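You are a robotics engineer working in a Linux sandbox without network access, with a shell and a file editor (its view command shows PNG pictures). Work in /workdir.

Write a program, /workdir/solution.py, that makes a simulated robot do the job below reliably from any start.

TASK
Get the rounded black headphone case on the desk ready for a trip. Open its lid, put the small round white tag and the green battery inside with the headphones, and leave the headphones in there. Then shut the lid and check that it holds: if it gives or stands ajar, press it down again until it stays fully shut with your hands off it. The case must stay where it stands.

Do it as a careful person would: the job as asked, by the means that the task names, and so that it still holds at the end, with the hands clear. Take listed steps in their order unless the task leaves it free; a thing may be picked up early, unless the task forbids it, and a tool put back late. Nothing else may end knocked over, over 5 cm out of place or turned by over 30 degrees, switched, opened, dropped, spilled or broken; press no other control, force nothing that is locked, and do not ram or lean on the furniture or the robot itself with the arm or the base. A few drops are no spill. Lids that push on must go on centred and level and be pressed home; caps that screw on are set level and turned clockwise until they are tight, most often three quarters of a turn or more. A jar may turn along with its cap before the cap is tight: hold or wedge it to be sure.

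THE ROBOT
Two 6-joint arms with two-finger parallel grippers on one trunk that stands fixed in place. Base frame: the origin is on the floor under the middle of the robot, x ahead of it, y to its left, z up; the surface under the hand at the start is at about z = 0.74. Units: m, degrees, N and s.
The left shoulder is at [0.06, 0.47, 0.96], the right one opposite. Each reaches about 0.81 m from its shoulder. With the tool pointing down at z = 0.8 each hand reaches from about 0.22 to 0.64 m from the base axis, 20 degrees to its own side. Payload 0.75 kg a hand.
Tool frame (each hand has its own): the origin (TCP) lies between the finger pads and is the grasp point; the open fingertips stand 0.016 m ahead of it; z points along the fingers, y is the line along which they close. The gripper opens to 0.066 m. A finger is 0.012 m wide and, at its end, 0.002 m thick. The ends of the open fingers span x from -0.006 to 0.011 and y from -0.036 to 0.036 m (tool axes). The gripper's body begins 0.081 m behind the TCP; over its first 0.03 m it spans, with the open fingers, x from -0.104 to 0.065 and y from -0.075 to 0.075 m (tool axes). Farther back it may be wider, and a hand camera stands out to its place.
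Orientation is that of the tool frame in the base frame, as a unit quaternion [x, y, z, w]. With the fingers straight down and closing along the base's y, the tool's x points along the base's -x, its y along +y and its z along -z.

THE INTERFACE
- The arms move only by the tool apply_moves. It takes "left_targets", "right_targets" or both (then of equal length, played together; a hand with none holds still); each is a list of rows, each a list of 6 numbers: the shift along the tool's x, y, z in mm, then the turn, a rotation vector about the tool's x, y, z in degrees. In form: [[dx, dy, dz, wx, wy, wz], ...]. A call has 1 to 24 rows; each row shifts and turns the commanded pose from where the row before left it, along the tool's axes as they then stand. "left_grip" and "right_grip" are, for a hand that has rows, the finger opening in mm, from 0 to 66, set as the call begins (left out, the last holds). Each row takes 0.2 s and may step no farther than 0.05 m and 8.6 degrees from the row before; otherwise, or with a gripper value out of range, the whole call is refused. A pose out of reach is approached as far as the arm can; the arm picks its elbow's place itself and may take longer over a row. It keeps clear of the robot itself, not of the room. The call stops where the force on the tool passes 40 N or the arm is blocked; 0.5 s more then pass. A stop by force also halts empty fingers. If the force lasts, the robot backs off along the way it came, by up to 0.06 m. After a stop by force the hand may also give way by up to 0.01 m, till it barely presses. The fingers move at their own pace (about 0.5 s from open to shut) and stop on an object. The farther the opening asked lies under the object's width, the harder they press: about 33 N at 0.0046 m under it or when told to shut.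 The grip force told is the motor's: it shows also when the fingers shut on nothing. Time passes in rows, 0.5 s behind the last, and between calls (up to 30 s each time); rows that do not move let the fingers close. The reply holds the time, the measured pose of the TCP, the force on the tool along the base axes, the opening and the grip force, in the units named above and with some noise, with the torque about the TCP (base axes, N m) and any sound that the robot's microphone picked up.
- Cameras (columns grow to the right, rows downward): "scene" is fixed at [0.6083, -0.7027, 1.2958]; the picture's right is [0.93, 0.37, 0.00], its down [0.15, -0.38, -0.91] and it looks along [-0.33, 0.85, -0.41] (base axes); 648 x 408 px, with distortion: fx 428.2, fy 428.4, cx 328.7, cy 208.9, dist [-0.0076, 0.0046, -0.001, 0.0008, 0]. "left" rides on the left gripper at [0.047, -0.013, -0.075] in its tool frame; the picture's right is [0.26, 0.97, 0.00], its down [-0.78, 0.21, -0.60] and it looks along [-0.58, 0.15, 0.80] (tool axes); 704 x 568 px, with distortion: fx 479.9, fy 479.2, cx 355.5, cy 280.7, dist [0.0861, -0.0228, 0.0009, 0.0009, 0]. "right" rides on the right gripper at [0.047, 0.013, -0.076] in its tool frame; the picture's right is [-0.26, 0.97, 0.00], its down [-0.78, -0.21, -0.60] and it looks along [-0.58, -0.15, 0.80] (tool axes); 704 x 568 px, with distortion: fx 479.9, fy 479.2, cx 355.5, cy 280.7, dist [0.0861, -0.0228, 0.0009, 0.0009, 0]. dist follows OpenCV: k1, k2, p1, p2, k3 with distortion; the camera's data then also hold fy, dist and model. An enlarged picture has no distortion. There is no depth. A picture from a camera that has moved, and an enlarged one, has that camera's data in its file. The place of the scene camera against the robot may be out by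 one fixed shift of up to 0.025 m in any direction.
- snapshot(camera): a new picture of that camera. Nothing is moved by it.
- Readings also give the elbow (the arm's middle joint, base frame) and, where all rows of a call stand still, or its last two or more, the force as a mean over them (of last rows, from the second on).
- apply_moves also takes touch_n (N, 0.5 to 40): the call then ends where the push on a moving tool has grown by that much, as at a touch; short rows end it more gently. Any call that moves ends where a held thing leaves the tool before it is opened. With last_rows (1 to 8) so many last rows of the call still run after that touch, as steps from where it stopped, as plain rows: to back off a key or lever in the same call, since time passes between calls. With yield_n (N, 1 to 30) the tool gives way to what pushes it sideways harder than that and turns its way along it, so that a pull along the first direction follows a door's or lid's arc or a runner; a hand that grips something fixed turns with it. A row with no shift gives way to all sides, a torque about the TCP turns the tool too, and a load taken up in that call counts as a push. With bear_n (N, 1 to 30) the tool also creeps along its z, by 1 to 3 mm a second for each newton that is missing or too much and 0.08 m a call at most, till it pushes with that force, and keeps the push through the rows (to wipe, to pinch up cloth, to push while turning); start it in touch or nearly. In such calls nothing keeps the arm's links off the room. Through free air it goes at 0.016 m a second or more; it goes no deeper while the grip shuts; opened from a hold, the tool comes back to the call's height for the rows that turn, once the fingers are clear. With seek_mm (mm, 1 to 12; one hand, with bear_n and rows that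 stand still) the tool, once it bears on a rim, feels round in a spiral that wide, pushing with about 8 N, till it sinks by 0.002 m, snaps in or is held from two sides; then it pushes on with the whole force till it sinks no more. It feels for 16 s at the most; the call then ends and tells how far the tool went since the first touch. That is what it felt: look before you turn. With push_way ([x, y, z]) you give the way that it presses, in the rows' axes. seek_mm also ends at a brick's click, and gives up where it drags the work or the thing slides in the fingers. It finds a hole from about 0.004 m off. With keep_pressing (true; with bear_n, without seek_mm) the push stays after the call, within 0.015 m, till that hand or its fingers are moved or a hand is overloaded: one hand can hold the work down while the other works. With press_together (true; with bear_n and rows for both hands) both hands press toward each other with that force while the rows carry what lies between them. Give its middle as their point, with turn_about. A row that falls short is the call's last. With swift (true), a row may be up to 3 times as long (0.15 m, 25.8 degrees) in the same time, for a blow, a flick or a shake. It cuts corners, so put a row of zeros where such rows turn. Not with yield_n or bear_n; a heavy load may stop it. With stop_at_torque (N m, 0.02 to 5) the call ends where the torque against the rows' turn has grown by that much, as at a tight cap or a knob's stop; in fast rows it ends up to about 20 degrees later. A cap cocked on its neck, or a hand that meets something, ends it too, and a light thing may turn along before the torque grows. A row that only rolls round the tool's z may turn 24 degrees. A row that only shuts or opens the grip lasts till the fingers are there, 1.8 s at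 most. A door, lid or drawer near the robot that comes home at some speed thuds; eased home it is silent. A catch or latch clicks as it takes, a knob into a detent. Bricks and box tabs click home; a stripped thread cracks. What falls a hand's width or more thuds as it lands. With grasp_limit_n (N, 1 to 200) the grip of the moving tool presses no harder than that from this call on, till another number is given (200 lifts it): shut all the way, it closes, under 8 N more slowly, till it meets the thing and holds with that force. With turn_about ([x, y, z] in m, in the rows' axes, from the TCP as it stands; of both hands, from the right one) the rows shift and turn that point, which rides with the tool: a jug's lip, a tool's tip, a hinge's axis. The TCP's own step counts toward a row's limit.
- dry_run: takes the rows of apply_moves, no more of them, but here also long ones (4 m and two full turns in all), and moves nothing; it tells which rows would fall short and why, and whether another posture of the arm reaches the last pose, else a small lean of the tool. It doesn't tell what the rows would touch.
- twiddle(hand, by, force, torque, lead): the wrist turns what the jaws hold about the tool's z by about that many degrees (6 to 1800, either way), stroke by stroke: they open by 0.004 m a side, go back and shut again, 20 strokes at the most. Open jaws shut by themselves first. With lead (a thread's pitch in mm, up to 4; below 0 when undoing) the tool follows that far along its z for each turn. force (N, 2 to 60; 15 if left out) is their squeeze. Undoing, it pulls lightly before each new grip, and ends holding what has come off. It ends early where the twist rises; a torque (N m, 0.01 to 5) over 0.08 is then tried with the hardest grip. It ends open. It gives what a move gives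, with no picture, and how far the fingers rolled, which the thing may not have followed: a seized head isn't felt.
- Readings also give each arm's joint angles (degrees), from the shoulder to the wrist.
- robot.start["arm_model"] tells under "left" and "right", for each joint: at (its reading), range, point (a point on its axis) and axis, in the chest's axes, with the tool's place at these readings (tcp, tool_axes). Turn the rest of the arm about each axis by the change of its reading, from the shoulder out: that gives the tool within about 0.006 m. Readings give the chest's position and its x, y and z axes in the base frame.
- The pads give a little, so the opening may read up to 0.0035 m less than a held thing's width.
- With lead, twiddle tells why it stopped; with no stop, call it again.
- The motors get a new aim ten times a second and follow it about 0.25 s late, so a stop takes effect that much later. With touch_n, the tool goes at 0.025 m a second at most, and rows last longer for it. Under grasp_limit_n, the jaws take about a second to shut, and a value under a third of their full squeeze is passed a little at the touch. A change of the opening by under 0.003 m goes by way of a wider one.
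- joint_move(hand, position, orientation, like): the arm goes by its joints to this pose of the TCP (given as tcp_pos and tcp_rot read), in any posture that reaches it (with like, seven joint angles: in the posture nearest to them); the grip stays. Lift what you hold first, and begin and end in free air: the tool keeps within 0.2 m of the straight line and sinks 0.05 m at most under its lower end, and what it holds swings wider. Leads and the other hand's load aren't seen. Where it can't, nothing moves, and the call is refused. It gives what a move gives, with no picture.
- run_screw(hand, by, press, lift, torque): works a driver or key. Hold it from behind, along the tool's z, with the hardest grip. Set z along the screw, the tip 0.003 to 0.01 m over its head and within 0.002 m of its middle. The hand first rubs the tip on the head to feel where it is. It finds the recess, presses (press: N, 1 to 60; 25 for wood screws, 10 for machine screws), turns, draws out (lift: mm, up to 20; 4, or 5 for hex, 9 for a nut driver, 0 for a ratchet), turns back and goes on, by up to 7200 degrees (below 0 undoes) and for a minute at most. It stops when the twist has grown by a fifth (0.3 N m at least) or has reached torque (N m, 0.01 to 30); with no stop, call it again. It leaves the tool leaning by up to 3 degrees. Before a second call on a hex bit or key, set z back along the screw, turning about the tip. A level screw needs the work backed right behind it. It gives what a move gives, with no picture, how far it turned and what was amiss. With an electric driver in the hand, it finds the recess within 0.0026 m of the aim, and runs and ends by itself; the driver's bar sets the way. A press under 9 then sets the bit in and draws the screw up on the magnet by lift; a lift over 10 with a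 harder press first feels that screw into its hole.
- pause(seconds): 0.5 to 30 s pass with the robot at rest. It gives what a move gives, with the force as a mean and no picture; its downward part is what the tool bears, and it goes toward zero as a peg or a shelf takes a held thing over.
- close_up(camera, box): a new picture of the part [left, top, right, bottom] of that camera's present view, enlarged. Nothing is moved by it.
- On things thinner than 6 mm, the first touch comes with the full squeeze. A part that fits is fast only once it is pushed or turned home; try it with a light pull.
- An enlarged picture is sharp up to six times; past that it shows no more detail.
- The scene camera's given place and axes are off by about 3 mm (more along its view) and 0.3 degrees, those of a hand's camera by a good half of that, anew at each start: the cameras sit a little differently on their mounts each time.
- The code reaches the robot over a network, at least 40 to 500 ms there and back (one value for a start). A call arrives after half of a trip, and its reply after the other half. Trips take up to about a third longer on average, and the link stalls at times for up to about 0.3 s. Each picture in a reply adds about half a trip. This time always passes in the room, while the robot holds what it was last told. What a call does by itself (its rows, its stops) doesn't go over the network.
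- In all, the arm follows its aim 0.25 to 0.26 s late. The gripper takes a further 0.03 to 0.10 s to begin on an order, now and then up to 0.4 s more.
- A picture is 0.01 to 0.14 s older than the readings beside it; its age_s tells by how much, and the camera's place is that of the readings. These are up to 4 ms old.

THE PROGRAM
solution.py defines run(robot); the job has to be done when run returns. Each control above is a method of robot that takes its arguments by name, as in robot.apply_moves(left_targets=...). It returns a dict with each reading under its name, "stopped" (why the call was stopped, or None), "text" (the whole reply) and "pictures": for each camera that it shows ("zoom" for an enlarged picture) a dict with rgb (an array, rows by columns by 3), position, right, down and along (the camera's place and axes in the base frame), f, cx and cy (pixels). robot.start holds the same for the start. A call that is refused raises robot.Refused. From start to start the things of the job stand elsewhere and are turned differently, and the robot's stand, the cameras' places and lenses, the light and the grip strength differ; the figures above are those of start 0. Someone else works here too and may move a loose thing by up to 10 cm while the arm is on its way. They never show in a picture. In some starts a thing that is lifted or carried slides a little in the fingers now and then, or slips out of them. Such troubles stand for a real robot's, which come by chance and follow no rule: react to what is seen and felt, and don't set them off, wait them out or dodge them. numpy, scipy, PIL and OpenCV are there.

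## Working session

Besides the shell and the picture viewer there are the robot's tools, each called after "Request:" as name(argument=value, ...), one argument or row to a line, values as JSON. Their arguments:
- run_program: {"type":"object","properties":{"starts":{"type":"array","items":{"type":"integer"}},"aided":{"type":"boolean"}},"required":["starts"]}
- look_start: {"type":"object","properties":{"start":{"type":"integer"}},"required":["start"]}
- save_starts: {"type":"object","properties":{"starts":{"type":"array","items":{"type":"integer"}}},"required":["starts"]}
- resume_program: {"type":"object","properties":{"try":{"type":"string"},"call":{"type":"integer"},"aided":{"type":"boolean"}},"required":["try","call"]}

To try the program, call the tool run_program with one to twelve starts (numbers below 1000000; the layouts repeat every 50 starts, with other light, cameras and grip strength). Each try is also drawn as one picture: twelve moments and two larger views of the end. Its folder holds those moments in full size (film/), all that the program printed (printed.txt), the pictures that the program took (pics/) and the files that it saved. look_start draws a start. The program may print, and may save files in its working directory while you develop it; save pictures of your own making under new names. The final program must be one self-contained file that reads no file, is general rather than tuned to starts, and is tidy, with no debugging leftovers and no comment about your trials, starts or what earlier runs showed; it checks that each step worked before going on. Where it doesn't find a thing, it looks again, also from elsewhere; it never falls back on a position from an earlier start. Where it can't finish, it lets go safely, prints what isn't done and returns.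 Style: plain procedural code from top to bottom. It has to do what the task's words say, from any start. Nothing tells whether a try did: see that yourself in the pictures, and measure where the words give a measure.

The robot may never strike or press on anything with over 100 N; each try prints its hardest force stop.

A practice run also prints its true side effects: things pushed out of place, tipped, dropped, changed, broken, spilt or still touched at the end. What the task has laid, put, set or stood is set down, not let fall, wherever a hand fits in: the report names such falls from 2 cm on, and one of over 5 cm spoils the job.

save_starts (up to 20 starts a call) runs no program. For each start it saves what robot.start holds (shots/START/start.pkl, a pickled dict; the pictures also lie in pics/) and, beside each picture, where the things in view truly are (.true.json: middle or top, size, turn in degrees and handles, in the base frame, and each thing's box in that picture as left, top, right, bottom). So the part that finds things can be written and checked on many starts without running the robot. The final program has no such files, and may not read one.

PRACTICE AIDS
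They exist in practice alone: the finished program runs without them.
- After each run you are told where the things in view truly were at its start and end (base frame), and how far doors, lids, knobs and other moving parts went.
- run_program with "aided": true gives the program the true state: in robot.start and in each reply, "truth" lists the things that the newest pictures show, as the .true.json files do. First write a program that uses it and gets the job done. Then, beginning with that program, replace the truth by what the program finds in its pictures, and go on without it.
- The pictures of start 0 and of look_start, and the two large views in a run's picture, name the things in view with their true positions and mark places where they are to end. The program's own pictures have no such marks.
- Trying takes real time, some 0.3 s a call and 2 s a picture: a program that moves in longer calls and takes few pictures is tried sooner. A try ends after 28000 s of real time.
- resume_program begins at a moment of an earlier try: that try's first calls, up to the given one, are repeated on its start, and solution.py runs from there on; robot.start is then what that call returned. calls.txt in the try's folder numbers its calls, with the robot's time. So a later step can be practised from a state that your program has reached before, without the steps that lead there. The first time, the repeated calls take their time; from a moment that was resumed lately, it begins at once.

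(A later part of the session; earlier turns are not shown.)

```bash
cd /workdir; ls; ls src dev runs; wc -l src/*; cat src/a_head.py src/b_room.py
```

```text
dev
pics
runs
shots
solution.py
src
start0
tab.py
dev:
ba.pkl
base.py
ds.py
e1.py
e2.py
e3.py
e4.py
e5.py
e6.py
e7.py
e8.py
err.py
f1.py
f2.py
f3.py
f4.py
f5.py
f6.py
f7.py
fake.py
fing.py
kin.py
layouts.pkl
lib.py
mk.sh
mont.py
pr.sh
t1.py
t2.py
t3.py
t4.py
t5.py
vis.py
x1.py
x2.py
x3.py

runs:
002_start1
004_start0
005_start0
006_start0
007_start0
008_start0
009_start0
010_start0
011_start0
012_start1
012_start2
012_start3
012_start4
012_start7
012_start8
013_start4
013_start7
013_start8
014_start8
015_start1

src:
a_head.py
b_room.py
c_move.py
d_see.py
e_steps.py
f_lid.py
g_things.py
z_dev.py
  167 src/a_head.py
   75 src/b_room.py
  128 src/c_move.py
  255 src/d_see.py
   48 src/e_steps.py
  118 src/f_lid.py
  186 src/g_things.py
   25 src/z_dev.py
 1002 total
"""Pack the headphone case: open it, put the tag and the battery in, shut it and check it.

Lengths are in metres and angles in degrees. A pose is a 4 x 4 matrix in the base frame.
The case's frame lies on the desk under its middle, with the hinge at +y and the tab at -y.
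"""
from itertools import product

import cv2
import numpy as np
from scipy.ndimage import map_coordinates
from scipy.optimize import least_squares
from scipy.spatial.transform import Rotation

# The robot. Joint angles are those of the six joints that move.
HANDS = ("left", "right")
SIDE = {"left": 1, "right": -1}
MIRROR = {"left": np.array([-1, 1, 1, -1, 1, -1]), "right": np.ones(6)}
JOINT_LOW = np.array([-170, -98, 8, -168, -99, -168])
JOINT_HIGH = np.array([170, 67, 170, 168, 120, 168])
LAG_AHEAD = np.array([0.15, 0.25, 0.6, 0.25, 0.3, 0.2])
LAG_BEHIND = np.array([-0.15, -1.45, -0.45, -0.3, -0.4, -0.2])
WRIST_REACH = 0.596
WRIST_TO_TCP = 0.1997
FINGERTIP = np.array([0.003, 0, 0.016])
OPEN = 66

# The desk and the case.
DESK = 0.74
HALF_SIZE = np.array([0.0823, 0.1071])
CORNER = 0.0455
SEAM = 0.046
HEIGHT = 0.0908
ROUNDING = np.array([0.0217, 0.0245])
HINGE = np.array([0, 0.108, SEAM])
TAB_HALF_WIDTH = 0.0135
TAB_END = -0.1227
TAB_HEIGHT = 0.0513
FLOOR = 0.004
LID_STOP = 115
POCKET = np.array([0, 0.025, FLOOR])  # the free floor inside the headband

# The things to pack: length, width and height as they lie.
SIZES = {"tag": (0.027, 0.027, 0.005), "battery": (0.05, 0.014, 0.014)}

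# What is known so far; run() fills these.
ARMS = {}
CASE = {}
THINGS = {}


class Unfinished(Exception):
    """A step could not be done; the message says why."""


# ---------------------------------------------------------------- geometry

def turn(vector):
    """The matrix of a rotation vector."""
    return cv2.Rodrigues(np.radians(np.asarray(vector, float)))[0]


def turn_vector(matrix):
    return Rotation.from_matrix(matrix).as_rotvec(degrees=True)


def pose(place=(0, 0, 0), axes=np.eye(3)):
    result = np.eye(4)
    result[:3, :3], result[:3, 3] = axes, place
    return result


def transform(frame, points):
    return np.asarray(points) @ frame[:3, :3].T + frame[:3, 3]


def unit(vectors):
    return vectors / (np.linalg.norm(vectors, axis=-1, keepdims=True) + 1e-12)


def shifted(frame, shift):
    return pose(frame[:3, 3] + shift, frame[:3, :3])


def pointing(heading, pitch, roll=0):
    """Tool axes for a compass heading and a downward pitch; at roll 0 the camera is below."""
    return turn((0, 0, heading)) @ turn((0, 90 + pitch, 0)) @ turn((0, 0, roll))


def tip_pose(place, axes):
    """The tool's pose that puts the middle of the fingertips at this place."""
    return pose(place - axes @ FINGERTIP, axes)


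def case_frame(place=None):
    x, y, yaw = CASE["place"] if place is None else place
    return pose((x, y, DESK), turn((0, 0, yaw)))


def lid_frame(angle):
    """Takes points of the shut lid to where they are at this opening, in the case's frame."""
    axes = turn((-angle, 0, 0))
    return pose(HINGE - axes @ HINGE, axes)


# ---------------------------------------------------------------- kinematics

def shoulder(hand):
    return np.array([0.06, 0.47 * SIDE[hand], 0.96])


def bearing(hand, place):
    """The compass heading from a shoulder to a place."""
    x, y = (place - shoulder(hand))[:2]
    return np.degrees(np.arctan2(y, x))


def arm_shape(hand, joints):
    """The elbow's place and the tool's pose."""
    q = joints * MIRROR[hand]
    upper = turn((0, 0, q[0])) @ turn((0, q[1], 0))
    elbow = shoulder(hand) + upper @ (0.06, 0, 0.3)
    fore = upper @ turn((0, q[2] - 90, 0))
    axes = fore @ turn((q[3], 0, 0)) @ turn((0, q[4], 0)) @ turn((q[5], 0, 0)) @ turn((0, 90, 0))
    return elbow, pose(elbow + 0.3 * fore[:, 0] + WRIST_TO_TCP * axes[:, 2], axes)


def tool_pose(hand, joints):
    return arm_shape(hand, joints)[1]


def joints_for(hand, tool):
    """Joint angles for a tool pose with the wrist bent downward, or None if there are none."""
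    wrist = tool[:3, 3] - WRIST_TO_TCP * tool[:3, 2] - shoulder(hand)
    span, upper, bend = np.linalg.norm(wrist), np.hypot(0.06, 0.3), np.arctan2(0.06, 0.3)
    if not 0.15 < span < WRIST_REACH:
        return None
    at_elbow = np.arccos((span ** 2 - upper ** 2 - 0.09) / (0.6 * upper))
    at_shoulder = np.arccos((span ** 2 + upper ** 2 - 0.09) / (2 * span * upper))
    q = np.degrees([np.arctan2(wrist[1], wrist[0]),
                    np.arccos(wrist[2] / span) - at_shoulder - bend, at_elbow + bend])
    rest = (turn((0, 0, q[0])) @ turn((0, q[1] + q[2] - 90, 0))).T @ tool[:3, :3] @ turn((0, -90, 0))
    q = np.r_[q, np.degrees([np.arctan2(rest[1, 0], -rest[2, 0]), np.arccos(np.clip(rest[0, 0], -1, 1)),
                             np.arctan2(rest[0, 1], rest[0, 2])])] * MIRROR[hand]
    return q if np.all((q > JOINT_LOW) & (q < JOINT_HIGH)) and q[4] > 10 else None


def joints_now(hand):
    return ARMS[hand]["read"] + ARMS[hand]["offset"]


def tool_now(hand):
    return tool_pose(hand, joints_now(hand))


def poses_between(first, last, step, turn_step):
    """Evenly spaced poses after the first, up to the last."""
    shift = last[:3, 3] - first[:3, 3]
    swing = turn_vector(first[:3, :3].T @ last[:3, :3])
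    count = int(max(np.linalg.norm(shift) / step, np.linalg.norm(swing) / turn_step)) + 1
    return [pose(first[:3, 3] + share * shift, first[:3, :3] @ turn(share * swing))
            for share in np.arange(1, count + 1) / count]


def joints_between(first, last, step):
    count = int(np.max(np.abs(last - first) / (step * np.array([1, 1, 1, 2, 2, 2.5])))) + 1
    return list(np.linspace(first, last, count + 1)[1:])


# ---------------------------------------------------------------- free space

def finger_points(opening):
    """Points on the fingers' edges in the tool frame, at this opening (mm)."""
    back = np.array([0, 0.007, 0.014, 0.022, 0.03, 0.04, 0.05, 0.065, 0.08])
    inner = np.full_like(back, opening / 2000)
    return np.vstack([np.c_[x, sign * y, FINGERTIP[2] - back] for x, y, sign in product(
        (-0.002 - 0.21 * back, 0.008 + 0.2 * back), (inner, inner + 0.002 + 0.45 * back), (-1, 1))])


def body_points():
    """Points on the gripper's rail, cameras and motor in the tool frame."""
    rail = product((-0.03, 0.035), np.linspace(-0.075, 0.075, 7), (-0.081, -0.111))
    cameras = product((-0.104, -0.07, 0.065), (-0.03, 0, 0.03), (-0.078, -0.111))
    back = product((-0.12, -0.04, 0.04), (-0.035, 0.035), (-0.15,))
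    return np.array([*rail, *cameras, *back])


def box_distance(points, low, high):
    beyond = np.maximum(np.subtract(low, points), np.subtract(points, high))
    return np.linalg.norm(np.maximum(beyond, 0), axis=1) + np.minimum(beyond.max(axis=1), 0)


def beyond_outline(points):
    """How far points in the case's frame lie outside its outline as seen from above."""
    return box_distance(points[:, :2], CORNER - HALF_SIZE, HALF_SIZE - CORNER) - CORNER


def block_distance(sideways, upward):
    """Distance from an upright block, given the distances from its side and from its top."""
    return box_distance(np.c_[sideways, upward], (-1, -1), (0, 0))


def shell_distance(points, upward):
    """Distance from one half of the case, taken as solid: the lid (1) or the base (-1)."""
    rise = (points[:, 2] - SEAM) * upward
    return np.maximum(block_distance(beyond_outline(points) + 0.02, rise - SEAM + 0.02) - 0.02, -rise)


def filling_distance(points):
    """Distance from the open base's wall, the headband and the ear cups."""
    x, y, z = points.T
    to_band = 0.042 - np.hypot(x, np.maximum(y - POCKET[1], 0))
    to_cups = np.hypot(np.abs(x) - 0.03, np.maximum(y + 0.038, 0)) - 0.029
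    return np.min([block_distance(-beyond_outline(points) - 0.006, z - SEAM),
                   block_distance(to_band, z - 0.029), block_distance(to_cups, z - 0.037)], axis=0)


def room_distance(points):
    """Distance from the case and from the borders of the free part of the desk around it."""
    local = transform(np.linalg.inv(case_frame()), points)
    base = np.maximum(shell_distance(local, -1), filling_distance(local))
    lid = shell_distance(transform(np.linalg.inv(lid_frame(CASE["lid"])), local), 1)
    around = points - np.r_[CASE["place"][:2], DESK]
    return np.min([base, lid, 0.15 - around[:, 0],
                   box_distance(around, (-0.22, 0.27, -1), (1, 1, 0.125)),
                   box_distance(around, (-0.2, -1, -1), (1, -0.37, 0.06)),
                   box_distance(points, (-1, -1, -1), (0.185, 1, 0.84))], axis=0)


def arm_room(hand, joints):
    """The least room around the forearm and the gripper's body."""
    elbow, tool = arm_shape(hand, joints)
    body = transform(tool, body_points())
    forearm = np.linspace(tool[:3, 3] - WRIST_TO_TCP * tool[:3, 2], elbow, 6)
    room = np.minimum(room_distance(np.vstack([forearm, body])), np.r_[forearm[:, 2], body[:, 2]] - DESK)
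    return min(room[:6].min() - 0.045, room[6:].min())


def clearance(hand, joints, opening=OPEN):
    """The least room around the whole arm, with its fingers."""
    fingers = transform(tool_pose(hand, joints), finger_points(opening))
    return min(arm_room(hand, joints), room_distance(fingers).min(), fingers[:, 2].min() - DESK)
```

```bash
cd /workdir; cat src/c_move.py src/d_see.py src/e_steps.py
```

```text
# ---------------------------------------------------------------- moving

def take_readings(reply):
    for hand in HANDS:
        ARMS[hand]["read"] = np.delete(np.array(reply[hand + "_joint angles"], float), 2)
        ARMS[hand]["gap"] = reply[hand + "_finger_gap"]


def send(robot, hand, aims, **options):
    """Command these joint angles, one row each. Returns whether the call ran to its end."""
    arm = ARMS[hand]
    rows, last = [], tool_pose(hand, arm["aim"])
    for aim in aims:
        for following in poses_between(last, tool_pose(hand, aim), 0.048, 8.4):
            step = np.linalg.inv(last) @ following
            rows.append([float(value) for value in (*step[:3, 3] * 1000, *turn_vector(step[:3, :3]))])
            last = following
    for first in range(0, len(rows), 24):
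        reply = robot.apply_moves(**{hand + "_targets": rows[first:first + 24]}, **options)
        take_readings(reply)
        if reply["stopped"]:
            # A stop leaves the commanded pose on its line, as far along as the tool got.
            line = np.vstack([np.linspace(a, b, 10) for a, b in zip([arm["aim"], *aims], aims)])
            got = tool_pose(hand, arm["read"])[:3, 3]
            arm["aim"] = min(line, key=lambda aim: np.linalg.norm(tool_pose(hand, aim)[:3, 3] - got))
            return False
    arm["aim"] = aims[-1]
    return True


def drive(robot, hand, path, **options):
    """Follow true joint angles, aiming beyond them by what each joint's friction holds back."""
    arm = ARMS[hand]
    last, lag, aims = joints_now(hand), arm["aim"] - arm["read"], []
    for joints in path:
        lag = np.clip(lag + 4 * (joints - last), LAG_BEHIND + arm["bias"], LAG_AHEAD + arm["bias"])
        aims.append(joints - arm["offset"] + lag)
        last = joints
    return send(robot, hand, aims, **options)


def settle(robot, hand, goal, tolerance=0.001):
    """Nudge the joints until the tool rests at the goal, as far as a few nudges get it."""
    arm, joints = ARMS[hand], joints_for(hand, goal)
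    for _ in range(5):
        if joints is None or np.linalg.norm(tool_now(hand)[:3, 3] - goal[:3, 3]) < tolerance:
            return
        error, lag = joints - joints_now(hand), arm["aim"] - arm["read"] - arm["bias"]
        lag = np.where(error > 0.12, np.maximum(lag, 0.5 * LAG_AHEAD), lag)
        lag = np.where(error < -0.12, np.minimum(lag, 0.7 * LAG_BEHIND), lag)
        if not send(robot, hand, [arm["read"] + error + arm["bias"] + np.clip(lag, -3, 2)] * 2):
            return


def glide(robot, hand, goals, step=0.012, **options):
    """Move the tool along straight lines through these poses, one step per row."""
    path, last = [], tool_now(hand)
    for goal in goals:
        path += [joints_for(hand, between) for between in poses_between(last, goal, step, 400 * step)]
        last = goal
    if path[-1] is None:
        raise Unfinished(f"the {hand} arm cannot reach where it has to go")
    return drive(robot, hand, [joints for joints in path if joints is not None], **options)


def grip(robot, hand, opening):
    """Set the finger opening (mm) and return the gap that results."""
    ARMS[hand]["opening"] = opening
    send(robot, hand, [ARMS[hand]["aim"]] * 3, **{hand + "_grip": opening})
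    return ARMS[hand]["gap"]


def rest_joints(hand):
    return joints_for(hand, pose((0.26, 0.31 * SIDE[hand], 1.06), pointing(0, 90)))


def raised(hand, joints, height):
    """A posture above the given one and a little nearer to the shoulder."""
    tool = tool_pose(hand, joints)
    inward = unit(np.r_[(shoulder(hand) - tool[:3, 3])[:2], 0])
    for retreat in (0.2, 0.6, 1.0):
        result = joints_for(hand, shifted(tool, height * (retreat * inward + (0, 0, 1))))
        if result is not None:
            return result
    return joints


def route(hand, goal, step=3.5):
    """Joint angles that lead to the goal through free space, or None."""
    start, opening = joints_now(hand), ARMS[hand]["opening"]
    needed = min(0.025, *(clearance(hand, end, opening) - 0.003 for end in (start, goal)))
    detours = [[]]
    for height in (0.04, 0.09, 0.16):
        up, down = raised(hand, start, height), raised(hand, goal, height)
        detours += [[up], [down], [up, down]]
    detours += [[rest_joints(hand)], [up, rest_joints(hand), down]]
    for detour in detours:
        stops = [start, *detour, goal]
        path = [joints for first, last in zip(stops, stops[1:]) for joints in joints_between(first, last, step)]
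        if all(clearance(hand, joints, opening) >= needed for joints in path):
            return path
    return None


def travel(robot, hand, goal, step=3.5):
    """Go to these joint angles through free space. Returns whether the arm got there."""
    if goal is not None and np.abs(goal - joints_now(hand)).max() < 2:
        return True
    path = None if goal is None else route(hand, goal, step)
    if path is None or not drive(robot, hand, path):
        return False
    miss = goal - joints_now(hand)
    ARMS[hand]["bias"] = np.clip(ARMS[hand]["bias"] + 0.3 * np.clip(miss, -1, 1), -2, 2)
    return np.abs(miss).max() < 5


def rest(robot, hand):
    if np.abs(joints_now(hand) - rest_joints(hand)).max() > 8:
        travel(robot, hand, rest_joints(hand))


def make_way(robot, hand):
    """Send the other hand to its resting place, unless it has work in its fingers."""
    other = HANDS[1 - HANDS.index(hand)]
    if ARMS[other]["opening"] == OPEN:
        rest(robot, other)


# ---------------------------------------------------------------- pictures

def camera_mount(hand, shift=(0, 0, 0)):
    """A hand camera's pose in the tool frame."""
    right = unit(np.array([0.2562 * SIDE[hand], 0.9666, 0]))
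    along = unit(np.array([-0.5773, 0.1531 * SIDE[hand], 0.8020]))
    down = unit(np.cross(along, right))
    return pose(np.add((0.0471, -0.0125 * SIDE[hand], -0.0755), shift), np.c_[right, down, np.cross(right, down)])


def camera_pose(view, offset=None, mount=None):
    """Where the camera truly was, given the joints' zero offsets and the shift of its mount."""
    hand = view["hand"]
    offset = ARMS[hand]["offset"] if offset is None else offset
    mount = ARMS[hand]["mount"] if mount is None else mount
    return tool_pose(hand, view["read"] + offset) @ camera_mount(hand, mount)


def make_view(hand, picture):
    """An undistorted picture, with a mask of what the open fingers leave free."""
    rgb = np.ascontiguousarray(picture["rgb"][..., :3])
    height, width = rgb.shape[:2]
    lens = np.array([[picture["f"], 0, picture["cx"]], [0, picture.get("fy", picture["f"]), picture["cy"]], [0, 0, 1]])
    maps = cv2.initUndistortRectifyMap(lens, np.array(picture.get("dist", np.zeros(5)), float), None, lens,
                                       (width, height), cv2.CV_32FC1)
    free = np.ones((height, width), np.uint8)
    for finger in ([(-50, 405), (195, 190), (225, 190), (243, 245), (180, 580), (-50, 580)],
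                   [(760, 110), (505, 100), (505, 185), (715, 545), (760, 545)]):
        cv2.fillPoly(free, [np.int32([(x if hand == "right" else 711 - x, y) for x, y in finger])], 0)
    free = cv2.erode(cv2.remap(free, *maps, cv2.INTER_NEAREST), np.ones((5, 5), np.uint8), borderValue=0)
    rgb = cv2.remap(rgb, *maps, cv2.INTER_LINEAR)
    return {"hand": hand, "read": ARMS[hand]["read"], "lens": lens, "rgb": rgb, "free": free,
            "red": cv2.GaussianBlur(rgb[..., 0].astype(np.float32), (0, 0), 0.8)}


def take_view(robot, hand):
    send(robot, hand, [ARMS[hand]["aim"]])
    return make_view(hand, robot.snapshot(camera=hand)["pictures"][hand])


def to_pixels(view, points):
    """Pixels of points given in the camera's frame."""
    return (points / np.maximum(points[..., 2:], 0.01) @ view["lens"].T)[..., :2]


def on_level(view, pixels, height):
    """Where the rays through these pixels meet a level plane at this height over the desk."""
    camera = camera_pose(view)
    rays = np.insert(np.asarray(pixels, float), 2, 1, axis=-1) @ np.linalg.inv(view["lens"]).T @ camera[:3, :3].T
    return camera[:3, 3] + rays * (DESK + height - camera[2, 3]) / np.minimum(rays[..., 2:], -1e-3)


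def viewpoint(hand, eye, target, camera_side):
    """Joint angles that put the camera at or near the eye, facing the target, on that side of the hand."""
    def frame(along, side):
        across = unit(np.cross(along, side))
        return np.c_[along, across, np.cross(along, across)]

    mount = camera_mount(hand)
    for retreat in (0, 0.03, 0.06, 0.1):
        place = eye + retreat * (unit(shoulder(hand) - eye) + (0, 0, 0.4))
        axes = frame(unit(target - place), camera_side) @ frame(mount[:3, 2], (1, 0, 0)).T
        joints = joints_for(hand, pose(place - axes @ mount[:3, 3], axes))
        if joints is not None and clearance(hand, joints) > 0.03:
            return joints
    return None


def view_from(robot, hand, eye, target, camera_side=(-1, 0, 0)):
    """A picture from an eye toward a target, both in the case's frame; None if it is out of reach."""
    joints = viewpoint(hand, *transform(case_frame(), [eye, target]), camera_side)
    if joints is None:
        return None
    make_way(robot, hand)
    return take_view(robot, hand) if travel(robot, hand, joints) else None


def sample(image, pixels, order):
    return map_coordinates(image, [pixels[..., 1], pixels[..., 0]], order=order, mode="constant")


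def find_edges(view, pixels, normals, reach):
    """The step from dark to bright along each normal: its pixel, whether there is one, whether it is in view."""
    steps = np.arange(-reach - 4, reach + 5.0)
    lines = pixels[:, None] + steps[None, :, None] * normals[:, None]
    red, free = sample(view["red"], lines, 1), sample(view["free"], lines, 0) > 0
    level = np.log(red + 30)
    sharp = 1.5 * (level[:, 5:-3] - level[:, 3:-5])
    broad = (level[:, 7:-1] + level[:, 8:] - level[:, 1:-7] - level[:, :-8]) / 2
    score = np.minimum(sharp, broad) * (free[:, 8:] & free[:, :-8]) * (1 - 0.3 * np.abs(steps[4:-4]) / reach)
    near = np.clip(score.argmax(axis=1)[:, None] + np.arange(-2, 3), 0, score.shape[1] - 1)
    weights = np.maximum(np.take_along_axis(red[:, 5:-3] - red[:, 3:-5], near, axis=1), 0) ** 2 + 1e-9
    offsets = (weights * steps[4:-4][near]).sum(axis=1) / weights.sum(axis=1)
    in_view = free[:, len(steps) // 2]
    return pixels + offsets[:, None] * normals, (score.max(axis=1) > 0.2) & in_view, in_view


# ---------------------------------------------------------------- seeing the case

def ring(inset, height):
    angles = np.linspace(0, np.pi / 2, 5)
    corner = HALF_SIZE - CORNER + (CORNER - inset) * np.c_[np.cos(angles), np.sin(angles)]
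    points = np.vstack([corner * signs for signs in ((1, 1), (-1, 1), (-1, -1), (1, -1))])
    return np.insert(points, 2, height, axis=1)


def case_parts():
    """The case as convex pieces: the corners of each, and whether it belongs to the lid."""
    angles = np.linspace(0, np.pi / 2, 7)
    profile = ROUNDING * (1 - np.c_[np.cos(angles), np.sin(angles)])
    base = np.vstack([ring(inset, rise) for inset, rise in profile] + [ring(0, SEAM)])
    lid = np.vstack([ring(inset, HEIGHT - drop) for inset, drop in profile] + [ring(0, SEAM)])
    bead = np.vstack([ring(-0.0018, SEAM - 0.0035), ring(-0.0018, SEAM - 0.0005)])
    tab = np.array([(x, y, TAB_HEIGHT + z) for x in (-TAB_HALF_WIDTH, TAB_HALF_WIDTH)
                    for y in (TAB_END, -0.1) for z in (-0.002, 0.002)])
    return [(base, False), (bead, False), (lid, True), (bead + (0, 0, 0.004), True), (tab, True)]


def case_pixels(view, camera, state, points, on_lid):
    """Pixels of points on the case. The state: x, y, yaw, lid angle, the camera's shift and turn."""
    seen_from = np.linalg.inv(camera @ pose(state[4:7], turn(state[7:]))) @ case_frame(state[:3])
    points = np.where(np.reshape(on_lid, (-1, 1)), transform(lid_frame(state[3]), points), points)
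    return to_pixels(view, transform(seen_from, points))


def case_outline(view, camera, state):
    """Points spread along the case's silhouette, whether each is on the lid, and its outward normal."""
    hulls = []
    for points, on_lid in case_parts():
        pixels = case_pixels(view, camera, state, points, on_lid)
        order = cv2.convexHull(pixels.astype(np.float32), returnPoints=False)[:, 0]
        sides = np.roll(pixels[order], -1, axis=0) - pixels[order]
        hulls.append((points[order], on_lid, pixels[order], sides, unit(sides[:, ::-1] * (1, -1))))
    outline = []
    for index, (points, on_lid, _, sides, normals) in enumerate(hulls):
        ends = np.r_[0, np.cumsum(np.linalg.norm(sides, axis=1) + 1e-9)]
        spots = np.interp(np.arange(2, ends[-1], max(5, ends[-1] / 500)), ends, np.arange(len(ends)))
        side, share = spots.astype(int), spots[:, None] % 1
        spread = points[side] * (1 - share) + np.roll(points, -1, axis=0)[side] * share
        pixels = case_pixels(view, camera, state, spread, on_lid)
        outside = np.all([(pixels @ other[4].T - (other[2] * other[4]).sum(axis=1)).max(axis=1) > 0
                          for other in hulls[:index] + hulls[index + 1:]], axis=0)
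        outline.append(np.c_[spread, np.full(len(side), on_lid), normals[side]][outside])
    outline = np.vstack(outline)
    return outline[:, :3], outline[:, 3] > 0, outline[:, 4:]


def search_case(view, state, reach, count=1):
    """States with the case shifted to where its dark shape fits best, within so many pixels."""
    camera, pad = camera_pose(view), reach // 4
    bright = np.clip((view["red"] - 95) / 30, -1, 1) * view["free"]
    bright = cv2.resize(bright, None, fx=0.25, fy=0.25, interpolation=cv2.INTER_AREA)
    shape = np.zeros(np.add(bright.shape, 2 * pad), np.uint8)
    for points, on_lid in case_parts():
        corners = np.int32(np.round(case_pixels(view, camera, state, points, on_lid) / 4)) + pad
        cv2.fillConvexPoly(shape, cv2.convexHull(corners), 1)
    band = np.ones((9, 9), np.uint8)
    pattern = (cv2.dilate(shape, band) - 2.05 * shape + cv2.erode(shape, band)).astype(np.float32)
    score = cv2.matchTemplate(pattern, bright, cv2.TM_CCORR)
    middle = case_pixels(view, camera, state, np.array([(0, 0, SEAM)]), False)[0]
    states = []
    for _ in range(count):
        lowest, _, _, best = cv2.minMaxLoc(score)
        cv2.circle(score, best, 14, lowest, -1)
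        states.append(np.r_[on_level(view, middle + 4 * (pad - np.array(best)), SEAM)[:2], state[2:]])
    return states


def fit_case(view, state, spread, reaches=(20, 14, 9, 6, 4, 3)):
    """Refine a state on the picture's edges; spread is how far each of its numbers may be off."""
    camera, guess, nudges = camera_pose(view), state, 1e-3 * np.diag(spread)
    for reach in reaches:
        points, on_lid, normals = case_outline(view, camera, state)
        edges, found, in_view = find_edges(view, case_pixels(view, camera, state, points, on_lid), normals, reach)
        marks = points[found], on_lid[found], normals[found], edges[found]
        scale = max(1, reach / 3)
        for _ in range(3):
            misses = edge_misses(view, camera, state, marks)
            slopes = np.array([edge_misses(view, camera, state + nudge, marks) - misses for nudge in nudges]) * 1e3
            weighted = slopes / (4 * (scale ** 2 + misses ** 2))
            state = state - spread * np.linalg.solve(weighted @ slopes.T + np.eye(len(state)),
                                                     weighted @ misses + (state - guess) / spread)
    close = np.abs(edge_misses(view, camera, state, marks)) < 1.5
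    return {"view": view, "state": state, "marks": [column[close] for column in marks],
            "count": close.sum(), "share": close.sum() / max(in_view.sum(), 50)}


def edge_misses(view, camera, state, marks):
    points, on_lid, normals, edges = marks
    return ((case_pixels(view, camera, state, points, on_lid) - edges) * normals).sum(axis=1)


def rough_sighting(view, place=None):
    """The shut case as a camera of uncertain pose sees it: near a place, or anywhere in the picture."""
    reach, count = (320, 6) if place is None else (100, 2)
    if place is None:
        place = np.r_[on_level(view, view["lens"][:2, 2], SEAM)[:2], 0]
    spread = np.array([0.03, 0.03, 8, 1e-3, 0.01, 0.01, 0.01, 3, 3, 3])
    sightings = [fit_case(view, search_case(view, state, 40)[0], spread)
                 for state in search_case(view, np.r_[place, np.zeros(7)], reach, count)]
    return max(sightings, key=lambda sighting: sighting["share"])


# ---------------------------------------------------------------- calibration

def measure_mount(views):
    """How the camera sits shifted on its hand, from the fingers' outline in its own pictures."""
    hand = views[0]["hand"]
    view = dict(views[0], red=np.max([each["red"] for each in views], axis=0), free=np.ones_like(views[0]["free"]))
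    corners = np.array([(-0.0062, 0.033, -0.004), (-0.002, 0.033, 0.016), (0.0079, 0.033, 0.016),
                        (0.0079, 0.035, 0.016), (0.0119, 0.0444, -0.004)])
    sides = [(corners[index] * (1, sign, 1), corners[index + 1] * (1, sign, 1))[::sign]
             for sign in (-1, 1) for index in (0, 1, 3)]
    points = np.vstack([np.linspace(first, last, 12)[2:-2] for first, last in sides])
    ahead = points + np.repeat([0.01 * (last - first) for first, last in sides], 8, axis=0)

    def pixels(shift, spots):
        return to_pixels(view, transform(np.linalg.inv(camera_mount(hand, shift / 1000)), spots))

    shift = np.zeros(3)
    for reach in (20, 10, 4):
        normals = unit(pixels(shift, ahead) - pixels(shift, points))[:, ::-1] * (1, -1)
        edges, found, _ = find_edges(view, pixels(shift, points), normals, reach)
        shift = least_squares(lambda s: np.r_[((pixels(s, points) - edges) * normals).sum(axis=1)[found], s / 2],
                              shift, loss="soft_l1").x
    return shift / 1000


def solve_calibration(sightings):
    """Fit the joints' zero offsets and the case's place to all sightings. Returns the miss of each in pixels."""
    spread = np.array([2, 1, 1.5, 4, 2, 4, 0.0006, 0.0006, 0.0006])
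    mounts = {hand: ARMS[hand]["mount"] for hand in HANDS}

    def split(numbers):
        return {hand: numbers[3 + 9 * index:12 + 9 * index] * spread for index, hand in enumerate(HANDS)}

    def misses(numbers):
        errors, state, result = split(numbers), np.r_[numbers[:3], np.zeros(7)], []
        for sighting in sightings:
            view = sighting["view"]
            offset, mount = np.split(errors[view["hand"]], [6])
            camera = camera_pose(view, offset, mounts[view["hand"]] + mount)
            result.append(edge_misses(view, camera, state, sighting["marks"]))
        return result

    numbers = np.r_[CASE["place"], np.zeros(18)]
    for scale in (20, 1):
        numbers = least_squares(lambda n: np.r_[np.concatenate(misses(n)) / 2, n[3:]], numbers,
                                loss="soft_l1", f_scale=scale, x_scale="jac", max_nfev=30).x
    CASE["place"] = numbers[:3]
    for hand, errors in split(numbers).items():
        ARMS[hand]["offset"], ARMS[hand]["mount"] = errors[:6], mounts[hand] + errors[6:]
    return [np.median(np.abs(each)) for each in misses(numbers)]


# ---------------------------------------------------------------- finding the case

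def find_case(robot, views):
    """Look for the shut case, first in the given views and then from other places."""
    for hand, swing in (("right", -12), ("left", -12), ("right", -28), ("left", -28), (None, 0)):
        best = max((rough_sighting(view) for view in views), key=lambda sighting: sighting["share"])
        if best["share"] > 0.6:
            CASE["place"] = best["state"][:3]
            return
        if hand:
            drive(robot, hand, joints_between(joints_now(hand), ARMS[hand]["start"] + (swing, 0, 0, 0, 0, 0), 3))
            views = [take_view(robot, hand)]
    raise Unfinished("the case was not found")


def calibrate(robot):
    """Look at the case from several postures of each arm, and learn how their readings are off."""
    sightings = []
    for hand in HANDS:
        side, views = SIDE[hand], []
        ARMS[hand]["mount"] = np.zeros(3)
        for eye, target, camera_side in (((-0.20, 0.10, 0.36), (0, 0, 0.05), (-1, 0, 0)),
                                         ((-0.24, 0.08, 0.26), (0, 0, 0.05), (-1, 0, 0)),
                                         ((-0.12, 0.22, 0.30), (0, 0.02, 0.05), (-0.5, 1, 0)),
                                         ((-0.05, 0.13, 0.34), (0, 0, 0.05), (-0.3, -1, 0)),
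                                         ((-0.02, 0.16, 0.23), (0, 0.08, 0.05), (-0.2, -1, 0))):
            eye, target = transform(case_frame(np.r_[CASE["place"][:2], 0]), np.multiply([eye, target], (1, side, 1)))
            if travel(robot, hand, viewpoint(hand, eye, target, np.multiply(camera_side, (1, side, 1)))):
                views.append(take_view(robot, hand))
                sightings.append(rough_sighting(views[-1], CASE["place"]))
        if views:
            ARMS[hand]["mount"] = measure_mount(views)
        if hand == "left":
            rest(robot, hand)
    return sightings, solve_calibration([s for s in sightings if s["share"] > 0.5])


def begin(robot):
    for hand in HANDS:
        ARMS[hand] = {"offset": np.zeros(6), "mount": np.zeros(3), "opening": OPEN}
    take_readings(robot.start)
    for hand in HANDS:
        ARMS[hand]["aim"] = ARMS[hand]["start"] = ARMS[hand]["read"]
    CASE.update(lid=0)
    find_case(robot, [make_view(hand, robot.start["pictures"][hand]) for hand in HANDS])
    rest(robot, "right")
```

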